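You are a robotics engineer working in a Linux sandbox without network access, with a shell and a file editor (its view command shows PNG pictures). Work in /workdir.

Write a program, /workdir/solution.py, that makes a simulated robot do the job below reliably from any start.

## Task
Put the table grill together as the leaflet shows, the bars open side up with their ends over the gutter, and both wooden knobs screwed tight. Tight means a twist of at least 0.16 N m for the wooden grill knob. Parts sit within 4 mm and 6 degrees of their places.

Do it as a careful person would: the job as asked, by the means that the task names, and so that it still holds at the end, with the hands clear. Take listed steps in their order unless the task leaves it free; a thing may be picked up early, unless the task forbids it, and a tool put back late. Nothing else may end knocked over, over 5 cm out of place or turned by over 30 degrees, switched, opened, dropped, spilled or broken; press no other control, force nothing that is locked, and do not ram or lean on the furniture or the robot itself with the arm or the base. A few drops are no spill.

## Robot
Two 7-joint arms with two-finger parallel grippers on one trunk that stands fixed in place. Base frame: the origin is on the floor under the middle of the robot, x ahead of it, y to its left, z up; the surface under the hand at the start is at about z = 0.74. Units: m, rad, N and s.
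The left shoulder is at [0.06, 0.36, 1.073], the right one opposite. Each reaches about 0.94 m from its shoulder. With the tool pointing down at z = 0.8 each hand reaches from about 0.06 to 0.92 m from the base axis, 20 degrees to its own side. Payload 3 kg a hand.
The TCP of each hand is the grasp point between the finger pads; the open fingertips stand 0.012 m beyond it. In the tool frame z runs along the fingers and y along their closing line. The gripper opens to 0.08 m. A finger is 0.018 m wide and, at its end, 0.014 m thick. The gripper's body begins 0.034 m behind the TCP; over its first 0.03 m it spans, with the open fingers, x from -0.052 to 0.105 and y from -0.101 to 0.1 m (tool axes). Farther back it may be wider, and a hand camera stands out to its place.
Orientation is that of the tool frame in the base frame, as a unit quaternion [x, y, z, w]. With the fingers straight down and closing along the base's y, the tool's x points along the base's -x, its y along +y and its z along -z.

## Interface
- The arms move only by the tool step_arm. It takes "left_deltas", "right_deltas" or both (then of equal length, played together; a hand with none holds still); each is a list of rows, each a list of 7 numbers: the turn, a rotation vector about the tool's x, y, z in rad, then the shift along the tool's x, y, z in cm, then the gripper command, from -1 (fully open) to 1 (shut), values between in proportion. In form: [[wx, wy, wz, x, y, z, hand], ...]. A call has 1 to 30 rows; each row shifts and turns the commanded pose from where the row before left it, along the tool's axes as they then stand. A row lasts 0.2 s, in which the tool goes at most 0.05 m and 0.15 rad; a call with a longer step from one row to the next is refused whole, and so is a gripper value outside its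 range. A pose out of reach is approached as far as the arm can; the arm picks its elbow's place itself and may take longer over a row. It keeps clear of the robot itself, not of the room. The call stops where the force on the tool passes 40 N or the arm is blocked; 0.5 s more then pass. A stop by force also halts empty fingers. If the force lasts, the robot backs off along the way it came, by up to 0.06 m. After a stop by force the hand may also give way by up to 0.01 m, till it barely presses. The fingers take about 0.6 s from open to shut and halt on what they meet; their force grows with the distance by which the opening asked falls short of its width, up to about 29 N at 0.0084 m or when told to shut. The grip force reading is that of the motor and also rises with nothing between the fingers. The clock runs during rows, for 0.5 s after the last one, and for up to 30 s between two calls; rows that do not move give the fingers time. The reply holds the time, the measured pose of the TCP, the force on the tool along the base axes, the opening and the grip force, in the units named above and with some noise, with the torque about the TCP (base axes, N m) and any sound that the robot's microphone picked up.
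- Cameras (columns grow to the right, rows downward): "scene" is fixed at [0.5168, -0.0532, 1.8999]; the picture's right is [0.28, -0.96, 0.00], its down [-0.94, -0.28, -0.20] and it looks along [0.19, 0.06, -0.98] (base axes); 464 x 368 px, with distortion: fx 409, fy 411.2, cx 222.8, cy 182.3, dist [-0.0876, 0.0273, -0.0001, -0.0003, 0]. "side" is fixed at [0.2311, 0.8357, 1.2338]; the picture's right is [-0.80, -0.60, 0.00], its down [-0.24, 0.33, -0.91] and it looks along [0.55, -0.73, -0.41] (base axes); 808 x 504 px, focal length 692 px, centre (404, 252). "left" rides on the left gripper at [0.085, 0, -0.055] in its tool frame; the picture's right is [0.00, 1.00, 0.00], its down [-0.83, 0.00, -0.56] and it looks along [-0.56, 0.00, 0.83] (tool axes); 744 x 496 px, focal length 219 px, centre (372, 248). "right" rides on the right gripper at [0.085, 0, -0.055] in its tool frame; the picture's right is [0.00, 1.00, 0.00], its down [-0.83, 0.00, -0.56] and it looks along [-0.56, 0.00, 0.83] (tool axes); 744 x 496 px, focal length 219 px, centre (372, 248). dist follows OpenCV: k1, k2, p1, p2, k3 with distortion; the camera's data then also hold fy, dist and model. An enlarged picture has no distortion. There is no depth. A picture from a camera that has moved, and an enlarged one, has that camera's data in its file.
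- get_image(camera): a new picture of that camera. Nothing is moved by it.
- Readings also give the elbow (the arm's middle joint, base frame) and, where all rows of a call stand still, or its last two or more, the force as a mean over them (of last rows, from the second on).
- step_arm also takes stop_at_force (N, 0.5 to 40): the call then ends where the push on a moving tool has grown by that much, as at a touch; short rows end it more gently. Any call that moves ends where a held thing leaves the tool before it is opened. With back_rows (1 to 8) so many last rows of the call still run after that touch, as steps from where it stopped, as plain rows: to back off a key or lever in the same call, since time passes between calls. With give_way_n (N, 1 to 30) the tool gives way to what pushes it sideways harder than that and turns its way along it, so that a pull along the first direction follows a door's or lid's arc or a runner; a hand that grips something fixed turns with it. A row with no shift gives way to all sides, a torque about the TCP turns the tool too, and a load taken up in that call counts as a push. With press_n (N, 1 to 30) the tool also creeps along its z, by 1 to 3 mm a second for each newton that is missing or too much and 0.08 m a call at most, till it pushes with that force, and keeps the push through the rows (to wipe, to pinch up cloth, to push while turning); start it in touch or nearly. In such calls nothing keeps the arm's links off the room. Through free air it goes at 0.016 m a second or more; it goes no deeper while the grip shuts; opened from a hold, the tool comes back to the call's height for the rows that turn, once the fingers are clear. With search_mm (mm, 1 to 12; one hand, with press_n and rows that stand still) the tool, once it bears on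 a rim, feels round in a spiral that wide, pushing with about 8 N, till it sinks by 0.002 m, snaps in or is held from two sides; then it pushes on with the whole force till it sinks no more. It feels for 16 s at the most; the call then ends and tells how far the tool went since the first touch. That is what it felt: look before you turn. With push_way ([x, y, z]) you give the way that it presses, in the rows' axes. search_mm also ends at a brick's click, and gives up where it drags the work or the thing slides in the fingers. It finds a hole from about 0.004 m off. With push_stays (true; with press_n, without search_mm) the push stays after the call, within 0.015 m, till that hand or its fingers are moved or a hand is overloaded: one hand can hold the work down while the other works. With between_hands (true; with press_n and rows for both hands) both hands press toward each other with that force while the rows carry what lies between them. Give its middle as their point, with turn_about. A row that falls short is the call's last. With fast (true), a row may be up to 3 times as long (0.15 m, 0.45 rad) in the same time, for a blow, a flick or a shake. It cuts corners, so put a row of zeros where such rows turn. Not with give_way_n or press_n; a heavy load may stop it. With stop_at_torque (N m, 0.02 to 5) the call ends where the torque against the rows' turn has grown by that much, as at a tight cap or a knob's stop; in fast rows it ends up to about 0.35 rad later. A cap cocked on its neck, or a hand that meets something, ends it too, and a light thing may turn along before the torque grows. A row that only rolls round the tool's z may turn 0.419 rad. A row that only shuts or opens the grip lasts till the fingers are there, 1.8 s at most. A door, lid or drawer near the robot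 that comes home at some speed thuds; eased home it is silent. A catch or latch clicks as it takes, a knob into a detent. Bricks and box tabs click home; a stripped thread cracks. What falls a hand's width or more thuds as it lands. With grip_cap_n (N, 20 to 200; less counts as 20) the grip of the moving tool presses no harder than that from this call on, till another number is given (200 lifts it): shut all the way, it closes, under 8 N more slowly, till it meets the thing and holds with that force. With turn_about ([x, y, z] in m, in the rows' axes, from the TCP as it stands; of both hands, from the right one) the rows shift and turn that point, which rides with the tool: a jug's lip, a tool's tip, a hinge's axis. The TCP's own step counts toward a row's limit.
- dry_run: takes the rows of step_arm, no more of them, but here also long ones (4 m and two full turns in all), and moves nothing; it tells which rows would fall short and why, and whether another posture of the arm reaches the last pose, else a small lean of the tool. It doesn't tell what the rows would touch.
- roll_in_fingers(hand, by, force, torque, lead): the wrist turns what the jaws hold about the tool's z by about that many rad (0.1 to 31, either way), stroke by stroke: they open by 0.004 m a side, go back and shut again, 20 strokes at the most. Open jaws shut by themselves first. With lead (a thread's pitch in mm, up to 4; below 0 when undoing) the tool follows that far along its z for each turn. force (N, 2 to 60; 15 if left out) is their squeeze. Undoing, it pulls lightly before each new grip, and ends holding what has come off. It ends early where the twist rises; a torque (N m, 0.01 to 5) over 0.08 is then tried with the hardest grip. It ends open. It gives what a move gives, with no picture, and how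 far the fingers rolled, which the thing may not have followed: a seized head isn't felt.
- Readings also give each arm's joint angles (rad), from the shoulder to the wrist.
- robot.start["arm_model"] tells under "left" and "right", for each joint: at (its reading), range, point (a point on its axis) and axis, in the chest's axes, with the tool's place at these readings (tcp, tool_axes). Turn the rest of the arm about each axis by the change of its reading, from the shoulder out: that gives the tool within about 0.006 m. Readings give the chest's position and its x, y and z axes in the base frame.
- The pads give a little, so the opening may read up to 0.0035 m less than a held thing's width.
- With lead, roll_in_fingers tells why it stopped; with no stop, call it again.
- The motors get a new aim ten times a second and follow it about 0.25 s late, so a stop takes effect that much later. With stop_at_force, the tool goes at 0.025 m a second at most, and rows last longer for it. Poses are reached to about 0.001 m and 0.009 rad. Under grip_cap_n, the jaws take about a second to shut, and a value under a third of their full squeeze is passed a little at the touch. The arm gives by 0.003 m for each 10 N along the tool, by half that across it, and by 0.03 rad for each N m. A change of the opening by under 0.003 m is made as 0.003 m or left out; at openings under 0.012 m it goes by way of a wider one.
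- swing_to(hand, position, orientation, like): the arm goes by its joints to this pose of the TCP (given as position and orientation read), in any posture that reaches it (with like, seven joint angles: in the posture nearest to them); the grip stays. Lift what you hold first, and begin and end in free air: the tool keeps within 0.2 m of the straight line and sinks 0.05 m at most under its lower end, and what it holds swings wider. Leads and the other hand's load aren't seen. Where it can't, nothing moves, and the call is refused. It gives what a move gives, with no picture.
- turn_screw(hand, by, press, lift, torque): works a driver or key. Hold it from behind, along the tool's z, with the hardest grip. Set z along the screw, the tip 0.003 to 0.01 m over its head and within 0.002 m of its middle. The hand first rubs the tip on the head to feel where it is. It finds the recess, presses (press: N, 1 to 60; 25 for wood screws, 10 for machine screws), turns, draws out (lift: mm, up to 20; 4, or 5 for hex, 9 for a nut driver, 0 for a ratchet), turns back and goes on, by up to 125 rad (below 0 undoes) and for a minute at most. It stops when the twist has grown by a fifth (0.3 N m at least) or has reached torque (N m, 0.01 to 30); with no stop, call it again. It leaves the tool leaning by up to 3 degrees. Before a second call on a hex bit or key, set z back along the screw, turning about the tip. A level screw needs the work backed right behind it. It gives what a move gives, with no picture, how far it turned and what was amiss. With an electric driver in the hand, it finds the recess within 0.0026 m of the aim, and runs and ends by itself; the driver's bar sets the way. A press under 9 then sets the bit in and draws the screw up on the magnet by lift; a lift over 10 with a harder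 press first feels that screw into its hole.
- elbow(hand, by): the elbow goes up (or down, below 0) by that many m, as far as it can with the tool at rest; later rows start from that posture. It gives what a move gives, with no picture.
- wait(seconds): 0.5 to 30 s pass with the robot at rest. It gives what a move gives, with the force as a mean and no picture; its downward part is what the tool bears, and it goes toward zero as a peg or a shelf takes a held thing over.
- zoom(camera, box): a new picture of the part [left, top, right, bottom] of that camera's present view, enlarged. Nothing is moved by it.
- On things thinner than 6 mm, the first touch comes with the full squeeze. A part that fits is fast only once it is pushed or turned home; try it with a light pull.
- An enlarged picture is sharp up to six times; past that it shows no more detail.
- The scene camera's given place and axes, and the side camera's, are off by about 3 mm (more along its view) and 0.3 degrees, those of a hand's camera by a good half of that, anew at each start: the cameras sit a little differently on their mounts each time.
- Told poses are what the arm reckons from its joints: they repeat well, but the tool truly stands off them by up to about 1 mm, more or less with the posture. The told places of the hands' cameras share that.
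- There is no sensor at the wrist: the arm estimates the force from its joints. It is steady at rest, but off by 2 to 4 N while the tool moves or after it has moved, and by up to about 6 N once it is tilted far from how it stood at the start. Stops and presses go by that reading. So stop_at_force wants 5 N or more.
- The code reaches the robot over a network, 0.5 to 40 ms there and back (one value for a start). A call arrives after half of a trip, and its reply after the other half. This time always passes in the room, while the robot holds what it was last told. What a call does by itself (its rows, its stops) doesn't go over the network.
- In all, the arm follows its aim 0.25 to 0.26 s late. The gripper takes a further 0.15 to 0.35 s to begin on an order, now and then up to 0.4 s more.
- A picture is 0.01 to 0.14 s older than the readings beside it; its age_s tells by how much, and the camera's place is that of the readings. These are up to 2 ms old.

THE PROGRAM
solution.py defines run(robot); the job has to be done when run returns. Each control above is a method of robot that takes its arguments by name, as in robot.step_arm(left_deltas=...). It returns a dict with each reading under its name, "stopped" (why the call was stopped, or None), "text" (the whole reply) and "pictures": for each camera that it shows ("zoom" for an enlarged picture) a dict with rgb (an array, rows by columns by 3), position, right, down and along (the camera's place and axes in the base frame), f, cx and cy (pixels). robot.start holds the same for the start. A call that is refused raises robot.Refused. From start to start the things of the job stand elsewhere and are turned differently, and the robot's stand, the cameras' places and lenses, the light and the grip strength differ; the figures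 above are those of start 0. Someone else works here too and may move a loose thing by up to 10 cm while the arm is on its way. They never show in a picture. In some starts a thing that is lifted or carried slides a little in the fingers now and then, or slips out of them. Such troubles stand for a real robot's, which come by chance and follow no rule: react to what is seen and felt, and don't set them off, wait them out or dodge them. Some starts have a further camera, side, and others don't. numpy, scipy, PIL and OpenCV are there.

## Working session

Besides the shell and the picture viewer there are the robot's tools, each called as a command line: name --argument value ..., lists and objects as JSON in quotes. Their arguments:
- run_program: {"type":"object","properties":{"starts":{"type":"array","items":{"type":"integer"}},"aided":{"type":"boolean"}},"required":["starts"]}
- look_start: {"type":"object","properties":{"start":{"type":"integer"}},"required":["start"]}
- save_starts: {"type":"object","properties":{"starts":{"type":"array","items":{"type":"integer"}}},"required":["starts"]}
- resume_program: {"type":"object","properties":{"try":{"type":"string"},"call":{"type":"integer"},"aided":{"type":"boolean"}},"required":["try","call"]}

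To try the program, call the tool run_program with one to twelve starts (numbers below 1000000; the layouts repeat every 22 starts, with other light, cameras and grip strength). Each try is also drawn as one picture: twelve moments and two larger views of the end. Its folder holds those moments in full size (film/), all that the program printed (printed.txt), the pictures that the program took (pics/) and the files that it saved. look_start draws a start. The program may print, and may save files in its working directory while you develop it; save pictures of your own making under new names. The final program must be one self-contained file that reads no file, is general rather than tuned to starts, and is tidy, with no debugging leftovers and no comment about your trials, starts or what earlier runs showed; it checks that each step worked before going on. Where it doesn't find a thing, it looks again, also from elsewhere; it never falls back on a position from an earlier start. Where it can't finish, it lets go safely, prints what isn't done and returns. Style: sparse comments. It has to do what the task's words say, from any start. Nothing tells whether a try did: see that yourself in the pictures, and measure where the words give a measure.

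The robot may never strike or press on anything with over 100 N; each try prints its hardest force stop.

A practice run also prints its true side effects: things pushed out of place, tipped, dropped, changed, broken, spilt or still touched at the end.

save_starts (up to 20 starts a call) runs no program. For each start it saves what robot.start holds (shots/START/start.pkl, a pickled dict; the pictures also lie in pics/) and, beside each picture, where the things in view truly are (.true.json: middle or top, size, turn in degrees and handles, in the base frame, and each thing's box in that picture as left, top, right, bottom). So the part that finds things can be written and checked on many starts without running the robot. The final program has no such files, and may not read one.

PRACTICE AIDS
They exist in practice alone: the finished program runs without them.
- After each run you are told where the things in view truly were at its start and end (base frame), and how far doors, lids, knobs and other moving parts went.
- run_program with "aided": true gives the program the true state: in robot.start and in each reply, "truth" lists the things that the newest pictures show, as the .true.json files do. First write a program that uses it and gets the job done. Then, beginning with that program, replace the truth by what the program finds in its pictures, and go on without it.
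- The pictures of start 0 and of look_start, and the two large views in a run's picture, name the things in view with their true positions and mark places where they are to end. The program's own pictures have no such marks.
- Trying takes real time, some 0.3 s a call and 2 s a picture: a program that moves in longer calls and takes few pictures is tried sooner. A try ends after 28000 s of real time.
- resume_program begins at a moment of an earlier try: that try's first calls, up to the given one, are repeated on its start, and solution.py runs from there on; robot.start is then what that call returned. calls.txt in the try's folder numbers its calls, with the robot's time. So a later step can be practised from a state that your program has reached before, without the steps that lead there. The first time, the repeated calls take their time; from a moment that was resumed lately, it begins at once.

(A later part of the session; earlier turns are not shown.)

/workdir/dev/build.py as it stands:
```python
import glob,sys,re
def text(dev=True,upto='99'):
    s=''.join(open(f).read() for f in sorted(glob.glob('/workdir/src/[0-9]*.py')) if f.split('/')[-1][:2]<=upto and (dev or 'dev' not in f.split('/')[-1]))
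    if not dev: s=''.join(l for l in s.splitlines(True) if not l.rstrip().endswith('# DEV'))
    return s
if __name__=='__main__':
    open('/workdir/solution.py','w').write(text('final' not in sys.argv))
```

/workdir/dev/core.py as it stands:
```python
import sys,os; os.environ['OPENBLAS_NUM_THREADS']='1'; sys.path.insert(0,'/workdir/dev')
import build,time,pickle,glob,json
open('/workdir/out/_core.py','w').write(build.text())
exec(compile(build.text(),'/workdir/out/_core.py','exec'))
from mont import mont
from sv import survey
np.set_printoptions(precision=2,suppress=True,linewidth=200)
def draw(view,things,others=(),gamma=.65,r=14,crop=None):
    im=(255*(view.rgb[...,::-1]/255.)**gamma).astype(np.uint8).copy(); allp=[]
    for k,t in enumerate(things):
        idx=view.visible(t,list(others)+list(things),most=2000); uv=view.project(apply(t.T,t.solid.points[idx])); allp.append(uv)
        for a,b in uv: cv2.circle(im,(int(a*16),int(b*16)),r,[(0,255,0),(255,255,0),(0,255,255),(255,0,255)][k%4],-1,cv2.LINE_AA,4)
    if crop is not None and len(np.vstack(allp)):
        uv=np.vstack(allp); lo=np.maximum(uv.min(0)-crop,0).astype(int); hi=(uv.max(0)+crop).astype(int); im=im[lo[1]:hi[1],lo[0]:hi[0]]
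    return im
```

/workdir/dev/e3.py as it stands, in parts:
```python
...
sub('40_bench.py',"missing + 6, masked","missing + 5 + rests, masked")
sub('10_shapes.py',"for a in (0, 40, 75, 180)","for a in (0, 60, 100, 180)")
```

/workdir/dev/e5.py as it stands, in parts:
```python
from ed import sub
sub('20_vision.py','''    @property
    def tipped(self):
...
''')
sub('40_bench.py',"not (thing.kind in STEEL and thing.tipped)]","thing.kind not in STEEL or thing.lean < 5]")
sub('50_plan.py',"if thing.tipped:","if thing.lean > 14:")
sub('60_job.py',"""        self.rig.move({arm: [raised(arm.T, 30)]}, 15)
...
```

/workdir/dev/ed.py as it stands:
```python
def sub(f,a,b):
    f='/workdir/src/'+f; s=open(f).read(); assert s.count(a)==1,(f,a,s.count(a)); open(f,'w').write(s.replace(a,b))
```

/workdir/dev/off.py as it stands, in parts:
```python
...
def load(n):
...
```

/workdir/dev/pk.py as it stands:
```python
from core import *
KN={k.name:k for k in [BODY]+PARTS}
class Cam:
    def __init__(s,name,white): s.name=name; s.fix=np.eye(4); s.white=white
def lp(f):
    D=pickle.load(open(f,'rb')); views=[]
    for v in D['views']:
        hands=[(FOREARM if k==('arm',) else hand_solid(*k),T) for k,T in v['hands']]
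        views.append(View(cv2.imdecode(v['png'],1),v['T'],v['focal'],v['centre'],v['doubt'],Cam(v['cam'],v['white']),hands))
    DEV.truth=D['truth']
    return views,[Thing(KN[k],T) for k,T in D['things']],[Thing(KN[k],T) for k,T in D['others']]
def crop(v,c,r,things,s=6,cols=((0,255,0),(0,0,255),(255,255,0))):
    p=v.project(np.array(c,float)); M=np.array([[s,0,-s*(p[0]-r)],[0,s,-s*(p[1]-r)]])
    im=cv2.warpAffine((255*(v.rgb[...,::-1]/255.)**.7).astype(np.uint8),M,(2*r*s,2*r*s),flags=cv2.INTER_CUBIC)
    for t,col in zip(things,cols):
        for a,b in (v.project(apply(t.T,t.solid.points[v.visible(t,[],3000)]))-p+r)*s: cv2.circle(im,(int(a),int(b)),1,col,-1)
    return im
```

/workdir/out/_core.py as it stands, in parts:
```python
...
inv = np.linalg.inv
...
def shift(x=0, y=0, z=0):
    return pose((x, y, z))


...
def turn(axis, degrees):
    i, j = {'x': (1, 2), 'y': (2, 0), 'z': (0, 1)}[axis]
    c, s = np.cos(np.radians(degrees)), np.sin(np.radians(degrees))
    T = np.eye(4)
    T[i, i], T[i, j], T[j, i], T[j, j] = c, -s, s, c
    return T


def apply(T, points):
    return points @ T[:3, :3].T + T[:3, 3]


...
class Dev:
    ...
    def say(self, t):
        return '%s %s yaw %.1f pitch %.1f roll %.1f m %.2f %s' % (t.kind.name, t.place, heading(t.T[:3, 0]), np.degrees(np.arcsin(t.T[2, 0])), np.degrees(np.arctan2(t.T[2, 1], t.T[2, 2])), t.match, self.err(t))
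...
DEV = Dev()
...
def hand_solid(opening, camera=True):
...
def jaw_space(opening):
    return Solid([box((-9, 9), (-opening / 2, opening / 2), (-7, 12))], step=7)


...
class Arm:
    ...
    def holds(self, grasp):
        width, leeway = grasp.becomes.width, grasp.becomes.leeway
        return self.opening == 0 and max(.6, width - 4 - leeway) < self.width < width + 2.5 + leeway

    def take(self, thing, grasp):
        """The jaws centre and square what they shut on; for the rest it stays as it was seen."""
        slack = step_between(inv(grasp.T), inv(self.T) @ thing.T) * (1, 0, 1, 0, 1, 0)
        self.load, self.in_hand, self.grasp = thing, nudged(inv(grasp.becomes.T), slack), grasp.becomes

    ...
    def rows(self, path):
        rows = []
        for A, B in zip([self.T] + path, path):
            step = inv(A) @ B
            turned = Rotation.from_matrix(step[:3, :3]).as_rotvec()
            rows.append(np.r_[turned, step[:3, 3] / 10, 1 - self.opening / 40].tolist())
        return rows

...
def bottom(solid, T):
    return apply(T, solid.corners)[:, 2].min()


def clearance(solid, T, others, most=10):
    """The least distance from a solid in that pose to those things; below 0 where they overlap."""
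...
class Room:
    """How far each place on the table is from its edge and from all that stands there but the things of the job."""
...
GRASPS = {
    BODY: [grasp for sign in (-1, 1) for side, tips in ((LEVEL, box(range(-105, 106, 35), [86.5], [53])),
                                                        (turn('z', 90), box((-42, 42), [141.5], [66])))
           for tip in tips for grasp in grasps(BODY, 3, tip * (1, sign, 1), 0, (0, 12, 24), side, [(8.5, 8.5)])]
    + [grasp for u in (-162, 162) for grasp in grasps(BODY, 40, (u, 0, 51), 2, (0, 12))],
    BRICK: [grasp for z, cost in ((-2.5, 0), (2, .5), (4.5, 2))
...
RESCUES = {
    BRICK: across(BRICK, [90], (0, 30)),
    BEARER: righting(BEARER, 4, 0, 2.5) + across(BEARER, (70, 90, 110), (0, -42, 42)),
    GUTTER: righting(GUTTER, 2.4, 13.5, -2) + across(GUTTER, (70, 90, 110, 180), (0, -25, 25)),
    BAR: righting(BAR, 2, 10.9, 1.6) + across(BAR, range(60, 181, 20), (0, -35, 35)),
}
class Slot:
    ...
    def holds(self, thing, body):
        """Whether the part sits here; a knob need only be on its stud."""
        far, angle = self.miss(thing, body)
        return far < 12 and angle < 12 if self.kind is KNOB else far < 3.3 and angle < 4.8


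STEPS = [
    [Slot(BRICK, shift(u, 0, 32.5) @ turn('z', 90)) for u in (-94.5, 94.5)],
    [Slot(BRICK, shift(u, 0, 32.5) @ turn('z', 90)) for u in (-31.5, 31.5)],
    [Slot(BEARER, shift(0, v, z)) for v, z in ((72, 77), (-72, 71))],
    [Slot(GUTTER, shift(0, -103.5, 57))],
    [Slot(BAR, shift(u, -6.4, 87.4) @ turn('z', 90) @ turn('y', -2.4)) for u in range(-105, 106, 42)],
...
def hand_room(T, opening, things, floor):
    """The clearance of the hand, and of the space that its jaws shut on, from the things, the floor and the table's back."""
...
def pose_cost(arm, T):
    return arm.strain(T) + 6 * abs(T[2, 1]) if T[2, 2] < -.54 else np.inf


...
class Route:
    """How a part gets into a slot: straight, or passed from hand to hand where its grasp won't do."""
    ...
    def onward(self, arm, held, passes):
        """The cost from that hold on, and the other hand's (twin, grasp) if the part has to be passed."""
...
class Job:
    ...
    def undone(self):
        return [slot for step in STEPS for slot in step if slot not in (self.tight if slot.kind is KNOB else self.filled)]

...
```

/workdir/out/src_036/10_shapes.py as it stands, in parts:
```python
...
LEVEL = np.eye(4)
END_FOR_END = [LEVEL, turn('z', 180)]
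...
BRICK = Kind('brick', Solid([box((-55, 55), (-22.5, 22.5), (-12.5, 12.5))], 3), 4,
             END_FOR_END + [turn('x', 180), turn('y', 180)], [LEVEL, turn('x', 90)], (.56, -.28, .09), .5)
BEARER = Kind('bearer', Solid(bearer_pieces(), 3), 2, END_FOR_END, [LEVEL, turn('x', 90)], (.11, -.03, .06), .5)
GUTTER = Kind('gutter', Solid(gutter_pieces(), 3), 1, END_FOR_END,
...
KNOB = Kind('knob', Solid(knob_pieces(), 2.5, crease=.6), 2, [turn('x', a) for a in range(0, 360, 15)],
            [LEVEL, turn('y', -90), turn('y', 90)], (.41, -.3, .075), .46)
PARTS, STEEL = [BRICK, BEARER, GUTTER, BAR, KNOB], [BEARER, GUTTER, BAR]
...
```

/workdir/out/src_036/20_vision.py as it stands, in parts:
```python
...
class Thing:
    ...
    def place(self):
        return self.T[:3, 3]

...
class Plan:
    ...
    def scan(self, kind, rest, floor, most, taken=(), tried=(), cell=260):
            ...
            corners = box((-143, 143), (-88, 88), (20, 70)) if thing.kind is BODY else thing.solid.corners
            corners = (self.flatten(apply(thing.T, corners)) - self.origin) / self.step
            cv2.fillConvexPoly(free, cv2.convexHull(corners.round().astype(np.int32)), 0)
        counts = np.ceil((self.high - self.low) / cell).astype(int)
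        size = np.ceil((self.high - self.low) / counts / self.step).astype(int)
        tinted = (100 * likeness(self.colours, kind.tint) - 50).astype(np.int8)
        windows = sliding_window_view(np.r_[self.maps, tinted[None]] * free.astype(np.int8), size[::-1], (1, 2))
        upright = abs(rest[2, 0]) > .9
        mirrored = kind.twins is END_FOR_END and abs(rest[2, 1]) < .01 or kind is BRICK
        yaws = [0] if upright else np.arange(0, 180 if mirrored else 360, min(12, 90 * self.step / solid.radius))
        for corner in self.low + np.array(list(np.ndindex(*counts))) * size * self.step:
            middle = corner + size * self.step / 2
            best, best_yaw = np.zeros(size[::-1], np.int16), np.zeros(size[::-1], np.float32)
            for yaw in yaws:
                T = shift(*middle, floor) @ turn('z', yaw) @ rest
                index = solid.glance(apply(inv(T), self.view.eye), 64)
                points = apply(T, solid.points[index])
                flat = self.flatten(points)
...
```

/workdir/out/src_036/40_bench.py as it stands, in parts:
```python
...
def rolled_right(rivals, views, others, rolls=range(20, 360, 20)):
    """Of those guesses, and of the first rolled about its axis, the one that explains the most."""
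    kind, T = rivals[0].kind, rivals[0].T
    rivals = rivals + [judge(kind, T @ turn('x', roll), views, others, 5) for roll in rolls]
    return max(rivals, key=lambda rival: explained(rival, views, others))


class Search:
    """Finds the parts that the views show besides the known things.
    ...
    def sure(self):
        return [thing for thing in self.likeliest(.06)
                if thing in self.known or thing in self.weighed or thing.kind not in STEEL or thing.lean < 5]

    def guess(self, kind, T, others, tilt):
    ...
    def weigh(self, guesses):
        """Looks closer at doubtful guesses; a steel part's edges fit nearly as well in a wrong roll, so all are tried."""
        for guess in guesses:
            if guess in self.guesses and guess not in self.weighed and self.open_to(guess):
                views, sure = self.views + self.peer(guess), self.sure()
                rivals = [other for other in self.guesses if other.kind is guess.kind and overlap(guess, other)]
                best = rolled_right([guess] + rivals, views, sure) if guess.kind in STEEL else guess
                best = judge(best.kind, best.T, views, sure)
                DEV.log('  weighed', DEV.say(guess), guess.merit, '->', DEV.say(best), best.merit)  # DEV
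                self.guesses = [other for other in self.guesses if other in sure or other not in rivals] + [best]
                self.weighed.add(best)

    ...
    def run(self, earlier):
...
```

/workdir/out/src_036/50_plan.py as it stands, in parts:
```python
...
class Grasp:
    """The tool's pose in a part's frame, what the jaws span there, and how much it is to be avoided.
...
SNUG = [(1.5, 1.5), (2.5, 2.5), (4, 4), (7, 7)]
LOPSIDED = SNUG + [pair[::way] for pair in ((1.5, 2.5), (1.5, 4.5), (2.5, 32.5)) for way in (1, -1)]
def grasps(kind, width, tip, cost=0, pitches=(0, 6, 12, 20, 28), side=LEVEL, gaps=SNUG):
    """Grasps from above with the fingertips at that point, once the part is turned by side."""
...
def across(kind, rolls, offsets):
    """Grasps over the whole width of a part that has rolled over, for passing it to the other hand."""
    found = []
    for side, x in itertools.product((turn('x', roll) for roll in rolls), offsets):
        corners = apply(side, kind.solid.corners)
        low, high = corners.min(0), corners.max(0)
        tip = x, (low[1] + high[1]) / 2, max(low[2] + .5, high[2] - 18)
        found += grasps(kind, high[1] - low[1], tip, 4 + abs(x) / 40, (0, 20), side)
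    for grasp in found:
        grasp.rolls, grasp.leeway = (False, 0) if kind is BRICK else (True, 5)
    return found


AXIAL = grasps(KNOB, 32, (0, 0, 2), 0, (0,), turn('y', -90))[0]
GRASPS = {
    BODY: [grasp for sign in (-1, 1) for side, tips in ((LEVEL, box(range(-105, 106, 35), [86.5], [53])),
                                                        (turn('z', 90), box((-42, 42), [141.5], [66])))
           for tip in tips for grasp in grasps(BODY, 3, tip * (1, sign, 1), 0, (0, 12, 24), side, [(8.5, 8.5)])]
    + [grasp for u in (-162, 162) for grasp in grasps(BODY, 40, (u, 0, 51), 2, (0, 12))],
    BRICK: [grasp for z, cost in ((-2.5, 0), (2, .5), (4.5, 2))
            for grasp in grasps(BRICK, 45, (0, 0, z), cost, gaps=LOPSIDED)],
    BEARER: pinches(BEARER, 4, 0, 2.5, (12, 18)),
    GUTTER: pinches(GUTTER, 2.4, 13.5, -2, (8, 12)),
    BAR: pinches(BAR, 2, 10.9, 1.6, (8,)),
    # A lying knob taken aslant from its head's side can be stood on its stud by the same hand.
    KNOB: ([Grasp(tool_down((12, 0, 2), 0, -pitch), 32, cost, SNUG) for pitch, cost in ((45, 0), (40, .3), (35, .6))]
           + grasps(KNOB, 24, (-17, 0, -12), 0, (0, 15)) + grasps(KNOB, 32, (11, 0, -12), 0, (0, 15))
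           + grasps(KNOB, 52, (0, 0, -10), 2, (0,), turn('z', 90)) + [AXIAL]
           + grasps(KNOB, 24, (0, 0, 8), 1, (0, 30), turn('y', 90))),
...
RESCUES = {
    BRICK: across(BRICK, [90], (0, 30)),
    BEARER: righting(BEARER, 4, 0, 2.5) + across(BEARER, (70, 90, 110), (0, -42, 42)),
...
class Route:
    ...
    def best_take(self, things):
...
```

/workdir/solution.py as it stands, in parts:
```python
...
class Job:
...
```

View /workdir/dev/m.png

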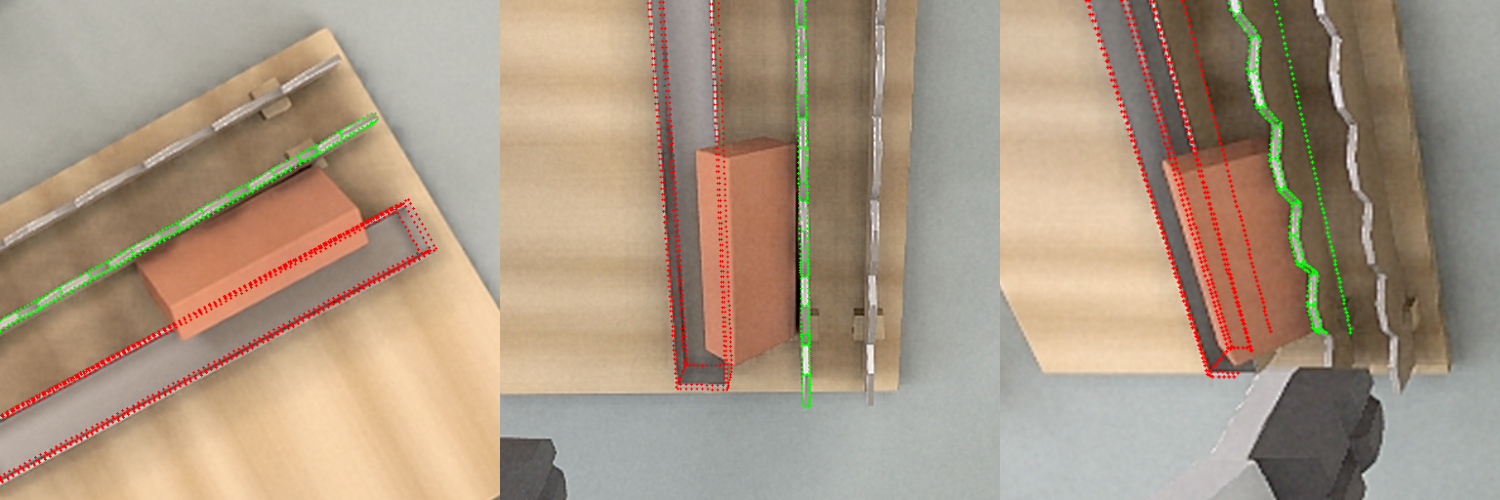

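```bash
cd /workdir/dev; cat > e6.py <<'E'
from ed import sub
sub('10_shapes.py','''             END_FOR_END + [turn('x', 180), turn('y', 180)], [LEVEL, turn('x', 90)], (.56, -.28, .09), .5)''',
'''             END_FOR_END + [turn('x', 180), turn('y', 180)],
             [LEVEL, turn('x', 90), turn('x', 40), turn('y', 35)], (.56, -.28, .09), .5)''')
sub('20_vision.py','''        mirrored = kind.twins is END_FOR_END and abs(rest[2, 1]) < .01 or kind is BRICK
''','''        mirrored = any(np.allclose(END_FOR_END[1] @ rest, rest @ twin) for twin in kind.twins)
''')
sub('40_bench.py','''        """Looks closer at doubtful guesses; a steel part's edges fit nearly as well in a wrong roll, so all are tried."""''',
'''        """Looks closer at doubtful guesses; a long part's edges fit nearly as well in a wrong roll, so all are tried."""''')
sub('40_bench.py','''                best = rolled_right([guess] + rivals, views, sure) if guess.kind in STEEL else guess''',
'''                best = guess if guess.kind is KNOB else rolled_right([guess] + rivals, views, sure)''')
sub('40_bench.py','''                if thing in self.known or thing in self.weighed or thing.kind not in STEEL or thing.lean < 5]''',
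'''                if thing in self.known or thing in self.weighed or thing.lean < 5]''')
sub('50_plan.py','''    for grasp in found:
        grasp.rolls, grasp.leeway = (False, 0) if kind is BRICK else (True, 5)
    return found
''','''    for grasp in found:
        grasp.rolls, grasp.leeway = True, 5
    return found


def squaring(roll, depth):
    """Grasps on the top of a brick that has rolled so far; as they shut, the jaws turn it onto a face."""
    side, square = turn('x', roll), turn('x', 90 * (roll > 40))
    points, found = apply(side, BRICK.solid.points), []
    top = points[:, 2].max()
    span = points[points[:, 2] > top - depth - 1, 1]
    _, half_width, half_height = apply(square, BRICK.solid.corners).max(0)
    for x in (0, 30):
        tip = x, (span.min() + span.max()) / 2, top - depth
        for grasp in grasps(BRICK, np.ptp(span), tip, 4 + (x + 60 - 3 * depth) / 40, (0, 20), side):
            held = inv(square) @ shift(0, -tip[1], top - half_height) @ side @ grasp.T
            grasp.becomes = Grasp(held, 2 * half_width, 0, SNUG)
            found.append(grasp)
    return found
''')
sub('50_plan.py','''    BRICK: across(BRICK, [90], (0, 30)),''','''    BRICK: squaring(25, 24) + squaring(50, 23) + squaring(65, 19) + squaring(90, 18) + squaring(90, 11),''')
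E
python3 e6.py; cat t_plan2.py; cat > t_br.py <<'E'
from pk import *
DEV.quiet=True; DEV.log=lambda *a: '-v' in sys.argv and print('   ',*map(DEV.fmt,a))
for f in [a for a in sys.argv[1:] if a[0]!='-']:
  for rep in range(2):
    V,T,O=lp(f); t0=time.time()
    known=[T[0]]+[t for t in T[1:] if (abs(apply(inv(T[0].T),t.place)[:2])<(130,120)).all() and t.place[2]>768]
    found=Search(V,known,lambda t:[]).run(())
    print(f[8:],'%.0fs'%(time.time()-t0),[sum(p.kind is k for p in found) for k in PARTS],[DEV.say(t)+' %.2f'%t.merit for t in found if t.lean>8],flush=True)
E
python3 t_br.py ../runs/037_start157/d044_survey.pkl ../runs/035_start139/d273_survey.pkl ../runs/035_start139/d151_survey.pkl ../runs/035_start139/d602_survey.pkl
```

```text
from pk import *
class R:
    def __init__(s,n): s.start=pickle.load(open(f'../shots/{n}/start.pkl','rb'))
DEV.log=lambda *a: a[0]=='shove' and print('   ',*map(DEV.fmt,a))
L=json.load(open('first.json'))
for n in sys.argv[1:]:
    if n not in L: print(n,'none'); continue
    V,T,O=lp(L[n][0]); sc=V[0]; job=Job(R(n)); job.body=b=T[0]; job.parts=T[1:]; T0=time.time(); out=[]; job.room=room=Room(sc,job.things)
    for k,step in enumerate(STEPS):
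        if k==0:
            T=station(job.rig.arms,b,room,job.loose)
            if T is not b.T: out.append('(%d,%d %s)'%(*T[:2,3],'ok' if wall_grips(job.rig.arms,body_way(b,T,room,job.loose),job.parts,lambda T:0) else 'NOGRIP')); job.shift_body(T)
        out.append('|')
        for slot in sorted(step, key=lambda slot: apply(job.body.T, slot.T[:3, 3])[1]):
            loose=[p for p in job.loose if p.kind is slot.kind]; route=Route(job,slot)
            if not loose: out.append('MISSING'); continue
            cost,take=route.best_take(loose)
            out.append('%s%.0f%s'%(take[0].name[0],cost,'*'*bool(route.onward(take[0],take[3],2)[1])) if take else 'NONE')
            if cost>AWKWARD: route.best_shove(loose,cost)
            th=take[1] if take else loose[0]; th.T=b.T@slot.T; job.filled[slot]=th
    print(n,*out,room.front,'%.0fs'%(time.time()-T0),flush=True)
037_start157/d044_survey.pkl 29s [4, 2, 1, 6, 2] ['brick [ 795.86 -368.98  777.  ] yaw 178.2 pitch 0.3 roll -133.0 m 0.55 err[-0.14  0.02  1.  ] 1 0.70']
037_start157/d044_survey.pkl 26s [4, 2, 1, 6, 2] ['brick [ 795.76 -368.63  777.4 ] yaw 178.4 pitch 0.1 roll 46.2 m 0.56 err[-0.24  0.37  1.4 ] 1 0.71']
035_start139/d273_survey.pkl 58s [4, 2, 1, 6, 2] ['brick [ 707.65 -162.38  796.3 ] yaw -10.6 pitch -44.3 roll -8.0 m 0.59 err[-0.35 -0.38  0.3 ] 45 0.74']
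035_start139/d273_survey.pkl 53s [4, 2, 1, 6, 2] ['brick [ 707.65 -162.38  796.3 ] yaw -10.6 pitch -44.3 roll 172.0 m 0.59 err[-0.35 -0.38  0.3 ] 45 0.74']
035_start139/d151_survey.pkl 63s [4, 2, 1, 6, 2] ['brick [ 704.53 -164.07  798.21] yaw -16.2 pitch -47.6 roll 165.0 m 0.53 err[ 0.53 -1.07  0.21] 48 0.68']
035_start139/d151_survey.pkl 63s [4, 2, 1, 6, 2] ['brick [ 704.52 -164.07  798.2 ] yaw -16.2 pitch -47.6 roll -15.0 m 0.53 err[ 0.52 -1.07  0.2 ] 48 0.68']
035_start139/d602_survey.pkl 42s [4, 2, 1, 6, 2] ['brick [ 707.46 -162.34  796.35] yaw -10.7 pitch -44.3 roll -8.0 m 0.54 err[-0.54 -0.34  0.35] 45 0.69']
035_start139/d602_survey.pkl 29s [4, 2, 1, 6, 2] ['brick [ 707.46 -162.34  796.35] yaw -10.7 pitch -44.3 roll -8.0 m 0.54 err[-0.54 -0.34  0.35] 45 0.69']
```

```bash
cd /workdir/dev; python3 - <<'E'
from ed import sub
sub('50_plan.py','squaring(25, 24)','squaring(25, 26)')
E
cat > tail_stop.py <<'E'


class Done(BaseException): pass
_fill = Job.fill
def _stop(self, slot):
    if slot.kind is not BRICK: raise Done()
    _fill(self, slot)
Job.fill = _stop
_run2 = run
def run(robot):
    try: _run2(robot)
    except Done: pass
E
python3 build.py; cat tail_resume.py tail_stop.py >> ../solution.py; sed -n 220,232p ../runs/035_start139/calls.txt | tr '\n' ';'
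```

```text
220 352.2 s step_arm;221 352.2 s zoom;222 352.2 s zoom;223 352.3 s zoom;224 354.2 s step_arm;225 355.9 s step_arm;226 355.9 s zoom;227 355.9 s zoom;228 356.0 s zoom;229 357.5 s step_arm;230 359.0 s step_arm;231 359.7 s step_arm;232 361.4 s step_arm;
```

resume_program --try "036_start157" --call 276 --aided true

```text
start 157: the program ran to its end; ended at 1059 s after 440 calls; force stops 0; side effects: none; picture: runs/038_start157/film.png
truly, at the start (base frame, m): table grill body middle [0.719, -0.137, 0.781], turned -3.0 degrees; grill bar middle [0.805, 0.389, 0.766], turned -86.0 degrees; grill bar middle [0.808, 0.351, 0.766], turned -86.0 degrees; grill bar middle [0.811, 0.313, 0.766], turned -86.0 degrees; grill bar middle [0.814, 0.275, 0.766], turned -86.0 degrees; grill bar middle [0.817, 0.237, 0.766], turned -86.0 degrees; grill bar middle [0.819, 0.199, 0.766], turned -86.0 degrees; notched bearer middle [0.75, -0.305, 0.766], turned 0.0 degrees; notched bearer middle [0.75, -0.342, 0.766], turned 0.0 degrees; grease gutter middle [0.75, -0.39, 0.762], turned 0.0 degrees; fire brick middle [0.678, -0.444, 0.763], turned -90.0 degrees; fire brick middle [0.678, -0.508, 0.763], turned -90.0 degrees; fire brick middle [0.822, -0.444, 0.763], turned -90.0 degrees; fire brick middle [0.822, -0.508, 0.763], turned -90.0 degrees; wooden grill knob middle [0.623, 0.32, 0.767], turned 49.0 degrees; wooden grill knob middle [0.625, 0.24, 0.767], turned -61.0 degrees
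truly, at the end (base frame, m): table grill body middle [0.633, -0.03, 0.781], turned -90.0 degrees; grill bar middle [0.805, 0.389, 0.766], turned -86.0 degrees; grill bar middle [0.808, 0.351, 0.766], turned -86.0 degrees; grill bar middle [0.811, 0.313, 0.766], turned -86.0 degrees; grill bar middle [0.814, 0.275, 0.766], turned -86.0 degrees; grill bar middle [0.817, 0.237, 0.766], turned -86.0 degrees; grill bar middle [0.819, 0.199, 0.766], turned -86.0 degrees; notched bearer middle [0.75, -0.305, 0.766], turned 0.0 degrees; notched bearer middle [0.75, -0.343, 0.766], turned 0.0 degrees; grease gutter middle [0.751, -0.409, 0.762], turned -2.0 degrees; fire brick middle [0.651, -0.123, 0.772], turned -90.0 degrees; fire brick middle [0.649, 0.063, 0.772], turned -90.0 degrees; fire brick middle [0.916, -0.376, 0.761], turned -90.0 degrees; fire brick middle [0.649, -0.061, 0.772], turned -89.0 degrees; wooden grill knob middle [0.654, 0.325, 0.767], turned 64.0 degrees; wooden grill knob middle [0.652, 0.243, 0.767], turned 123.0 degrees
Setback: no brick can be taken
Setback: no brick can be taken
Setback: no brick can be taken
Setback: no brick can be taken
Setback: no brick can be taken
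Setback: no brick can be taken
Setback: no brick can be taken
Setback: no brick can be taken
Setback: no brick can be taken
Not done: 1 x brick, 2 x bearer, 1 x gutter, 6 x bar, 2 x knob
```

resume_program --try "035_start139" --call 230 --aided true

```text
start 139: the program ran to its end; ended at 1511 s after 476 calls; force stops 0; side effects: none; picture: runs/039_start139/film.png
truly, at the start (base frame, m): table grill body middle [0.803, 0.036, 0.781], turned 88.0 degrees; grill bar middle [0.837, 0.491, 0.766], turned -91.0 degrees; grill bar middle [0.837, 0.453, 0.766], turned -91.0 degrees; grill bar middle [0.836, 0.415, 0.766], turned -91.0 degrees; grill bar middle [0.835, 0.377, 0.766], turned -91.0 degrees; grill bar middle [0.834, 0.339, 0.766], turned -91.0 degrees; grill bar middle [0.834, 0.301, 0.766], turned -91.0 degrees; notched bearer middle [0.8, -0.205, 0.766], turned 0.0 degrees; notched bearer middle [0.8, -0.242, 0.766], turned 0.0 degrees; grease gutter middle [0.8, -0.29, 0.762], turned 0.0 degrees; fire brick middle [0.728, -0.344, 0.763], turned -90.0 degrees; fire brick middle [0.728, -0.408, 0.763], turned -90.0 degrees; fire brick middle [0.872, -0.344, 0.763], turned -90.0 degrees; fire brick middle [0.872, -0.408, 0.763], turned -90.0 degrees; wooden grill knob middle [0.626, 0.263, 0.756], turned -109.0 degrees; wooden grill knob middle [0.657, 0.339, 0.767], turned -123.0 degrees
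truly, at the end (base frame, m): table grill body middle [0.669, 0.056, 0.781], turned 90.0 degrees; grill bar middle [0.837, 0.491, 0.766], turned -91.0 degrees; grill bar middle [0.837, 0.453, 0.766], turned -91.0 degrees; grill bar middle [0.836, 0.415, 0.766], turned -91.0 degrees; grill bar middle [0.835, 0.377, 0.766], turned -91.0 degrees; grill bar middle [0.834, 0.339, 0.766], turned -91.0 degrees; grill bar middle [0.834, 0.301, 0.766], turned -91.0 degrees; notched bearer middle [0.8, -0.205, 0.766], turned 0.0 degrees; notched bearer middle [0.8, -0.242, 0.766], turned 0.0 degrees; grease gutter middle [0.8, -0.29, 0.762], turned 0.0 degrees; fire brick middle [0.651, -0.04, 0.772], turned -90.0 degrees; fire brick middle [0.713, -0.137, 0.786], turned -118.0 degrees; fire brick middle [0.65, 0.149, 0.772], turned -90.0 degrees; fire brick middle [0.651, 0.025, 0.772], turned -90.0 degrees; wooden grill knob middle [0.626, 0.263, 0.756], turned -109.0 degrees; wooden grill knob middle [0.657, 0.339, 0.767], turned -123.0 degrees
Setback: no brick can be taken
Setback: no brick is in sight
Setback: no brick is in sight
Setback: no brick is in sight
Setback: no brick is in sight
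Setback: no brick is in sight
Setback: no brick is in sight
Setback: the fingers did not get round the brick
Setback: no brick is in sight
Not done: 1 x brick, 2 x bearer, 1 x gutter, 6 x bar, 2 x knob
```

```bash
cd /workdir; grep -v "swung\|review\|weighed" runs/038_start157/log.txt | cut -c1-240 | head -30; echo; grep -v "swung\|review" runs/039_start139/log.txt | cut -c1-220 | head -50
```

```text
[5 388s] pads left 0.66 [0.3 1.8 0.5]
[9 394s] pads right 0.66 [ 1.  -0.1 -2.5]
[9 394s] resumed 3
[34 409s] survey body [650.1 -29.7 740.3] yaw -89.8 pitch 0.0 roll 0.0 m 0.00 err[-0.4  0.3  0.3] 0
[36 409s]   parts (4 2 1 6 2)
[36 409s] == fill brick [-31.5   0.   32.5]
[36 409s] shove inf 35.90 (right [  -0.5   -0.9   -0.    -0.9    0.5    0.     0.     0.    -1.   796.8 -369.7  811.5] [-35.    0.9   0. ])
[41 457s]    ! step_arm stopped in row 19 (right hand): the force on the tool changed by as much as was asked | 
[42 460s]   shoved [-35.    0.9   0. ] [ 0.8 -1.5 -0.4]
[71 483s] survey body [649.9 -29.7 740.3] yaw -89.8 pitch 0.0 roll -0.1 m 0.47 err[-0.6  0.3  0.3] 0
[73 483s]   parts (4 2 1 6 2)
[73 483s] shove inf 45.64 (right [  -0.9    0.    -0.5    0.     1.     0.     0.5    0.    -0.9  789.3 -368.9  812.9] [135.   -3.5   0. ])
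[78 523s]    ! step_arm stopped in row 20 (right hand): the force on the tool changed by as much as was asked | 
[80 533s]   shoved [135.   -3.5   0. ] [-0.7 -0.1  1.9]
[109 556s] survey body [649.9 -29.8 740.4] yaw -89.8 pitch 0.0 roll -0.1 m 0.46 err[-0.6  0.2  0.4] 0
[109 556s]   parts (4 2 1 6 2)
[109 556s] shove inf 29.27 (right [  -0.9    0.    -0.5    0.     1.     0.     0.5    0.    -0.9  802.  -373.5  791.2] [134.9  -4.1   0. ])
[114 586s]    ! step_arm stopped in row 19 (right hand): the force on the tool changed by as much as was asked | 
[116 596s]   shoved [134.9  -4.1   0. ] [-2.2 -0.9  0.6]
[145 619s] survey body [649.8 -29.8 740.3] yaw -89.8 pitch 0.0 roll -0.1 m 0.47 err[-0.7  0.2  0.3] 0
[147 619s]   parts (4 2 1 6 2)
[147 619s] !!!!!!!! TROUBLE no brick can be taken
[180 669s] survey body [649.9 -29.9 740.3] yaw -89.8 pitch 0.1 roll -0.1 m 0.46 err[-0.6  0.1  0.3] 0
[182 669s]   parts (4 2 1 6 2)
[182 669s] == fill brick [-31.5   0.   32.5]
[182 669s] shove inf inf None
[182 669s] !!!!!!!! TROUBLE no brick can be taken
[215 716s] survey body [649.8 -29.7 740.3] yaw -89.8 pitch 0.0 roll -0.1 m 0.47 err[-0.7  0.3  0.3] 0
[217 716s]   parts (4 2 1 6 2)
[217 716s] == fill brick [-31.5   0.   32.5]

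[5 364s] pads left 0.64 [-1.  -1.8 -0.9]
[9 370s] pads right 0.66 [ 2.7 -0.4  1.3]
[9 370s] resumed 3
[32 385s] survey body [662.   10.1 740.8] yaw 89.9 pitch 0.0 roll 0.0 m 0.00 err[-0.5  0.1  0.8] 0
[34 385s]   weighed brick [ 707.1 -162.4  796.5] yaw -10.6 pitch -44.3 roll -7.9 m 0.54 err[-0.9 -0.4  0.5] 45 0.69 -> brick [ 707.2 -162.4  796.1] yaw -10.6 pitch -44.2 roll 172.0 m 0.49 err[-0.8 -0.4  0.1] 44 0.64
[34 385s]   parts (4 2 1 6 2)
[34 385s] == fill brick [31.5  0.  32.5]
[34 385s] shove inf 15.91 (right [  -0.9   -0.5   -0.    -0.5    0.9    0.     0.     0.    -1.   707.2 -162.4  855.9] [  8.5 -12.4   0. ])
[66 455s] survey body [662.1  10.  740.8] yaw 90.0 pitch -0.0 roll 0.0 m 0.42 err[-0.4  0.   0.8] 0
[68 455s]   weighed brick [ 707.1 -162.4  796.7] yaw -10.6 pitch -44.3 roll -8.0 m 0.54 err[-0.9 -0.4  0.7] 45 0.69 -> brick [ 707.  -162.8  794.9] yaw -10.9 pitch -43.9 roll -8.0 m 0.45 err[-1.  -0.8 -1.1] 44 0.60
[70 455s]   weighed bar [835.1 377.2 765.2] yaw 178.9 pitch 0.2 roll 0.0 m 0.38 err[ 0.1  0.2 -0.8] 0 0.53 -> bar [835.2 379.7 758.4] yaw 178.5 pitch -0.2 roll -7.5 m 0.28 err[ 0.2  2.7 -7.6] 1 0.42
[72 455s]   weighed bar [834.1 338.7 766.5] yaw 178.9 pitch -0.0 roll 0.3 m 0.38 err[ 0.1 -0.3  0.5] 0 0.53 -> bar [834.  339.5 764.8] yaw 178.7 pitch -0.0 roll 0.3 m 0.40 err[-0.   0.5 -1.2] 0 0.55
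[74 455s]   weighed bar [836.1 415.5 764.7] yaw -1.1 pitch -0.3 roll -0.5 m 0.38 err[ 0.1  0.5 -1.3] 0 0.53 -> bar [836.2 415.7 764. ] yaw 178.8 pitch 0.1 roll -0.0 m 0.46 err[ 0.2  0.7 -2. ] 0 0.61
[76 455s]   weighed bar [834.5 364.2 764.2] yaw 179.1 pitch 1.1 roll -178.9 m 0.33 err[ -0.5 -12.8  -1.8] 1 0.44 -> bar [835.  377.3 765.3] yaw 178.8 pitch 0.1 roll -0.6 m 0.28 err[ 0.   0.3 -0.7] 0 0.43
[78 455s]   weighed bar [835.2 377.2 765.2] yaw 178.9 pitch 0.2 roll 0.1 m 0.38 err[ 0.2  0.2 -0.8] 0 0.53 -> bar [834.9 376.9 766.5] yaw 178.8 pitch 0.1 roll -0.1 m 0.48 err[-0.1 -0.1  0.5] 0 0.63
[78 455s]   parts (4 2 1 6 2)
[78 455s] shove inf 19.41 (right [  -0.9   -0.5   -0.    -0.5    0.9    0.     0.     0.    -1.   707.  -162.8  854.6] [ 63.8 -12.3   0. ])
[110 568s] survey body [661.9  10.1 740.8] yaw 89.9 pitch -0.1 roll 0.0 m 0.42 err[-0.6  0.1  0.8] 0
[112 568s]   weighed brick [ 707.  -162.4  796.7] yaw -10.8 pitch -44.3 roll -8.2 m 0.58 err[-1.  -0.4  0.7] 45 0.73 -> brick [ 707.1 -162.4  796.4] yaw -10.8 pitch -44.1 roll -8.6 m 0.57 err[-0.9 -0.4  0.4] 44 0.72
[114 568s]   weighed bar [836.5 453.6 764.7] yaw -1.1 pitch -0.3 roll -1.1 m 0.39 err[-0.5  0.6 -1.3] 0 0.54 -> bar [836.5 453.6 764.3] yaw -1.2 pitch -0.1 roll -0.0 m 0.47 err[-0.5  0.6 -1.7] 0 0.62
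[114 568s]   parts (4 2 1 6 2)
[114 568s] shove inf inf None
[114 568s] body way ((661 10 89) (650 60 90)) ([141.5 -42.   78. ] [-141.5   42.    78. ])
[124 626s]    body [662.2  10.4 740.6] yaw 89.9 pitch -0.1 roll -0.0 m 0.43 err[-0.3  0.4  0.6] 0
[129 637s] slid None ((3.10 28.10 [ 2.6 -8.2  0.8] (4.31 0.22)) (3.10 28.40 [ -0.2 -14.    0.6] (4.61 0.25)))
[134 640s]    body [650.5  55.9 740.7] yaw 90.0 pitch -0.1 roll -0.0 m 0.43 err[-1.  -0.1  0.7] 0
[134 640s] !!!!!!!! TROUBLE no brick can be taken
[167 673s] survey body [650.5  55.4 740.7] yaw 90.0 pitch -0.1 roll 0.0 m 0.43 err[-1.  -0.6  0.7] 0
[169 673s]   weighed bar [836.1 415.9 764.2] yaw 178.8 pitch 0.3 roll -0.0 m 0.39 err[ 0.1  0.9 -1.8] 0 0.54 -> bar [835.9 415.7 764.6] yaw 178.9 pitch 0.1 roll 0.0 m 0.47 err[-0.1  0.7 -1.4] 0 0.62
[171 673s]   weighed bar [834.1 338.7 767.1] yaw -1.1 pitch -0.2 roll -1.6 m 0.38 err[ 0.1 -0.3  1.1] 0 0.53 -> bar [834.  339.4 765.9] yaw 178.8 pitch -0.0 roll -0.2 m 0.52 err[ 0.   0.4 -0.1] 0 0.67
[173 673s]   weighed brick [ 707.6 -161.4  799.1] yaw -10.2 pitch -42.2 roll -5.8 m 0.07 err[ -5.4 -24.4  13.1] 45 0.22 -> brick [ 709.7 -129.9  781.7] yaw 132.4 pitch 18.0 roll 25.9 m 0.14 err[-3.3  7.1 -4.3] 26 0.29
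[175 673s]   weighed brick [650.   25.  797.8] yaw -0.1 pitch 0.2 roll -2.7 m 0.31 err[-1.  -0.  25.8] 0 0.46 -> brick [650.3  24.  773.7] yaw -0.1 pitch 0.7 roll 176.4 m 0.70 err[-0.7 -1.   1.7] 1 0.85
[177 673s]   weighed brick [663.8 146.2 833.4] yaw -0.4 pitch 10.9 roll 2.5 m 0.35 err[13.8 -2.8 61.4] 11 0.46 -> brick [665.6 145.7 832.1] yaw 0.4 pitch -0.2 roll 122.9 m 0.15 err[15.6 -3.3 60.1] 0 0.26
[179 673s]   weighed brick [653.8  26.6 825.4] yaw -0.3 pitch 0.2 roll -3.2 m 0.31 err[ 2.8  1.6 53.4] 0 0.42 -> brick [653.   25.8 820.8] yaw -0.3 pitch -0.2 roll 41.7 m 0.27 err[ 2.   0.8 48.8] 0 0.40
[179 673s]   parts (3 2 1 6 2)
[179 673s] == fill brick [31.5  0.  32.5]
[179 673s] !!!!!!!! TROUBLE no brick is in sight
[210 792s] survey body [650.4  55.3 740.5] yaw 90.0 pitch -0.1 roll 0.0 m 0.43 err[-1.1 -0.7  0.5] 0
[212 792s]   weighed bar [834.  338.5 768.7] yaw 178.5 pitch -1.2 roll 1.1 m 0.39 err[ 0.  -0.5  2.7] 1 0.54 -> bar [834.  339.2 767. ] yaw 178.9 pitch 0.0 roll -0.2 m 0.35 err[-0.   0.2  1. ] 0 0.50
[214 792s]   weighed brick [ 707.  -161.7  798.8] yaw -10.6 pitch -42.4 roll -7.2 m 0.06 err[ -6.  -24.7  12.8] 45 0.21 -> brick [ 711.5 -134.1  782.8] yaw 136.7 pitch 25.7 roll 24.2 m 0.20 err[-1.5  2.9 -3.2] 30 0.35
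[216 792s]   weighed bar [834.  338.5 768.6] yaw 178.5 pitch -1.0 roll 1.2 m 0.39 err[ 0.  -0.5  2.6] 1 0.54 -> bar [834.  339.2 766.9] yaw 179.0 pitch 0.1 roll -0.5 m 0.35 err[-0.   0.2  0.9] 0 0.50
[218 792s]   weighed brick [652.3  25.5 808.3] yaw -179.9 pitch 0.5 roll 34.4 m 0.30 err[ 1.3  0.5 36.3] 1 0.41 -> brick [649.4  23.8 797.5] yaw 179.7 pitch -0.2 roll 54.4 m 0.25 err[-1.6 -1.2 25.5] 0 0.40
[218 792s]   parts (3 2 1 6 2)
[218 792s] == fill brick [31.5  0.  32.5]
[218 792s] !!!!!!!! TROUBLE no brick is in sight
[249 913s] survey body [650.4  55.4 740.6] yaw 90.0 pitch -0.1 roll 0.0 m 0.43 err[-1.1 -0.6  0.6] 0
[251 913s]   weighed brick [ 707.4 -161.7  798.4] yaw -9.1 pitch -42.4 roll -3.0 m 0.07 err[ -5.6 -24.7  12.4] 46 0.22 -> brick [ 710.2 -129.9  780.9] yaw 132.6 pitch 18.2 roll 26.0 m 0.15 err[-2.8  7.1 -5.1] 26 0.30
[253 913s]   weighed brick [886.5 476.9 744.8] yaw -0.5 pitch 0.1 roll -0.1 m 0.41 err[236.5 327.9 -27.2] 0 0.41 -> brick [849.8 455.2 766.5] yaw 0.5 pitch -1.7 roll -3.6 m 0.18 err[199.8 306.2  -5.5] 2 0.18
[255 913s]   weighed brick [671.6  25.5 820.7] yaw 179.9 pitch -25.9 roll 1.3 m 0.29 err[20.6  0.5 48.7] 26 0.41 -> brick [651.6  24.9 786.3] yaw 179.9 pitch 0.1 roll 38.9 m 0.18 err[ 0.6 -0.1 14.3] 0 0.33
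[257 913s]   weighed brick [651.6  37.3 805.6] yaw -0.2 pitch 0.1 roll 35.2 m 0.27 err[ 0.6 12.3 33.6] 0 0.42 -> brick [651.8  24.9 786.7] yaw 179.8 pitch -0.0 roll 39.0 m 0.25 err[ 0.8 -0.1 14.7] 0 0.40
```

```bash
cd /workdir/dev; cat > t_why.py <<'E'
from pk import *
class R:
    def __init__(s,n): s.start=pickle.load(open(f'../shots/{n}/start.pkl','rb'))
DEV.log=lambda *a: a[0]=='shove' and print('   ',*map(DEV.fmt,a))
def setup(f,n):
    V,T,O=lp(f); job=Job(R(n%22)); job.body=T[0]; job.parts=T[1:]
    job.room=Room(V[0],job.things); job.room.ground=ConvexHull(np.array([[530,-560],[920,-560],[920,560],[530,560]])).equations
    for step in STEPS:
        for slot in step:
            for p in job.parts:
                if p.kind is slot.kind and slot.holds(p,job.body): job.filled[slot]=p
    return job
if __name__=='__main__':
  for f,n in (('038_start157/d036',157),('039_start139/d034',139)):
    job=setup('../runs/%s_survey.pkl'%f,n); slot=job.undone[0]; route=Route(job,slot)
    thing=[p for p in job.loose if p.kind is BRICK][0]; print(DEV.say(thing)); others=[o for o in job.things if o is not thing]; rows=[]
    for arm,twin,(k,g) in itertools.product(job.rig.arms,BRICK.twins,enumerate(GRASPS[BRICK]+RESCUES[BRICK])):
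        T=thing.T@twin@g.T
        if pose_cost(arm,T)<np.inf and (k<len(GRASPS[BRICK]) or abs(T[2,1])<.27):
            op=g.width+3; fl=bottom(thing.solid,thing.T)
            rows.append((hand_room(T,op,others,fl),arm.name,k-len(GRASPS[BRICK]),round(g.width,1),T[:3,2].round(2),round(T[2,1],2),[(o.kind.name,round(float(clearance(hand_solid(op),T,[o],6)),1),round(float(clearance(jaw_space(op),T,[o],6)),1)) for o in others if min(clearance(hand_solid(op),T,[o],6),clearance(jaw_space(op),T,[o],6))<1],g,arm))
    for r in sorted(rows,key=lambda r:-r[0])[:8]: print('%.1f'%r[0],*r[1:-2],route.onward(r[-1],r[-2].becomes,2)[0])
E
python3 t_why.py
```

```text
brick [ 796.77 -369.69  774.15] yaw 178.5 pitch -0.4 roll -131.5 m 0.00 err[ 0.77 -0.69 -1.85] 1
0.1 right 20 37.5 [-0.34  0.03 -0.94] -0.03 [('bearer', 0.1, 6.0), ('gutter', 2.4, 0.4)] inf
0.1 right 22 37.5 [-0.34  0.03 -0.94] 0.03 [('bearer', 0.1, 6.0), ('gutter', 2.4, 0.4)] inf
-2.1 right 12 37.5 [ 0.01  0.03 -1.  ] -0.03 [('bearer', -2.1, 6.0)] inf
-2.1 right 15 37.5 [ 0.01  0.03 -1.  ] 0.03 [('bearer', -2.1, 6.0)] inf
-2.2 right 13 37.5 [ 0.35  0.02 -0.94] -0.03 [('bearer', -2.2, 6.0), ('gutter', 2.4, 0.2)] inf
-2.2 right 17 37.5 [ 0.35  0.02 -0.94] 0.03 [('bearer', -2.2, 6.0), ('gutter', 2.4, 0.2)] inf
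-2.6 right 18 37.5 [ 0.01  0.03 -1.  ] -0.03 [('bearer', -2.6, 6.0)] inf
-2.6 right 21 37.5 [ 0.01  0.03 -1.  ] 0.03 [('bearer', -2.6, 6.0)] inf
brick [ 707.15 -162.36  796.1 ] yaw -10.6 pitch -44.2 roll 172.0 m 0.00 err[-0.85 -0.36  0.1 ] 44
-2.7 right -19 45 [-0.29 -0.07 -0.95] -0.1 [('body', -2.7, 3.6)] 2.404994290625044
-2.7 right -20 45 [-0.29 -0.07 -0.95] 0.1 [('body', -2.7, 3.6)] 2.467147785867265
-3.2 right 7 51.3 [-0.32  0.34 -0.88] -0.21 [('body', -3.2, -0.4)] 5.135332306655205
-3.2 right 11 51.3 [-0.32  0.34 -0.88] 0.21 [('body', -3.2, -0.4)] 4.54285891771806
-4.1 right 1 51.3 [-0.32  0.34 -0.88] -0.21 [('body', -4.1, 1.9)] 1.4961445275621195
-4.1 right 5 51.3 [-0.32  0.34 -0.88] 0.21 [('body', -4.1, 1.9)] 1.0538847502393947
-4.7 right -1 45 [-0.29 -0.07 -0.95] -0.1 [('body', -4.7, 3.5)] 1.2090191253489178
-4.7 right -2 45 [-0.29 -0.07 -0.95] 0.1 [('body', -4.7, 3.5)] 1.2909808746510825
```

```bash
cd /workdir/dev; python3 - <<'E'
from ed import sub
sub('50_plan.py','''    for x in (0, 30):
        tip = x, (span.min() + span.max()) / 2, top - depth
        for grasp in grasps(BRICK, np.ptp(span), tip, 4 + (x + 60 - 3 * depth) / 40, (0, 20), side):''','''    for x in (0, -38, 38):
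        tip = x, (span.min() + span.max()) / 2, top - depth
        for grasp in grasps(BRICK, np.ptp(span), tip, 4 + (abs(x) + 60 - 3 * depth) / 40, (0, 20), side):''')
sub('50_plan.py','''    BRICK: squaring(25, 26) + squaring(50, 23) + squaring(65, 19) + squaring(90, 18) + squaring(90, 11),''',
'''    BRICK: squaring(25, 26) + squaring(50, 23) + squaring(60, 20) + squaring(85, 18) + squaring(85, 12),''')
sub('50_plan.py','''            for grasp in grasps(BRICK, 45, (0, 0, z), cost, gaps=LOPSIDED)],''','''            for grasp in grasps(BRICK, 45, (0, 0, z), cost, gaps=LOPSIDED)]
    + grasps(BRICK, 45, (36, 0, -2.5), 15, (0, 14, 28), gaps=LOPSIDED),''')
E
python3 t_why.py; cat >> t_why.py <<'E'
    t0=time.time(); c,take=route.best_take([thing]); print('best',c,take and (take[0].name,take[3].width,take[3].T[:3,3],(thing.T@take[2]@take[3].T)[:3,2],route.onward(take[0],take[3].becomes,2)[1] is not None),time.time()-t0)
E
python3 t_why.py | grep best
```

```text
brick [ 796.77 -369.69  774.15] yaw 178.5 pitch -0.4 roll -131.5 m 0.00 err[ 0.77 -0.69 -1.85] 1
2.7 right 42 32.9 [ 0.01  0.2  -0.98] -0.2 [] 13.536633044069621
2.7 right 45 32.9 [ 0.01  0.2  -0.98] 0.2 [] 13.120161332289397
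2.5 right 36 32.9 [ 0.01  0.2  -0.98] -0.2 [] 36.011740842682
2.5 right 39 32.9 [ 0.01  0.2  -0.98] 0.2 [] 34.327408571289006
2.3 right 48 32.9 [ 0.01  0.2  -0.98] -0.2 [] 12.654783996529355
2.3 right 51 32.9 [ 0.01  0.2  -0.98] 0.2 [] 11.693232575961826
1.3 right 47 32.9 [ 0.35  0.18 -0.92] 0.2 [] inf
1.0 right 41 32.9 [ 0.35  0.18 -0.92] 0.2 [] 28.08794862065606
brick [ 707.15 -162.36  796.1 ] yaw -10.6 pitch -44.2 roll 172.0 m 0.00 err[-0.85 -0.36  0.1 ] 44
0.1 right 13 51.3 [-0.32  0.34 -0.88] -0.21 [('body', 0.1, 0.4)] 4.957026173391293
0.1 right 17 51.3 [-0.32  0.34 -0.88] 0.21 [('body', 0.1, 0.4)] 4.561107029436562
-2.3 right 12 51.3 [-0.6   0.41 -0.69] -0.21 [('body', -2.3, -1.4)] 0.7680071792476916
-2.3 right 15 51.3 [-0.6   0.41 -0.69] 0.21 [('body', -2.3, -1.4)] 0.7959115083668062
-2.7 right -29 45 [-0.29 -0.07 -0.95] -0.1 [('body', -2.7, 3.6)] 2.404994290625044
-2.7 right -30 45 [-0.29 -0.07 -0.95] 0.1 [('body', -2.7, 3.6)] 2.467147785867265
-3.9 right -9 45 [-0.51 -0.04 -0.86] 0.1 [('body', -3.9, -0.1)] 5.275380146496669
-3.9 right -7 45 [-0.29 -0.07 -0.95] 0.1 [('body', -3.9, -0.1)] 11.098571168894502
best 20.038435664582632 ('right', np.float64(32.90063509461097), array([38.  , 18.17,  4.  ]), array([ 0.01,  0.2 , -0.98]), True) 2.4531164169311523
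best 17.668303059901827 ('right', np.float64(51.34930696016673), array([42.1 ,  3.29,  7.05]), array([-0.32,  0.34, -0.88]), False) 0.4026470184326172
```

```bash
cd /workdir/dev; sed -i 's/^def _stop(self, slot):/def _stop(self, slot):\n    if DEV.calls > 300: raise Done()/' tail_stop.py; python3 build.py; cat tail_resume.py tail_stop.py >> ../solution.py
```

```text
(no output)
```

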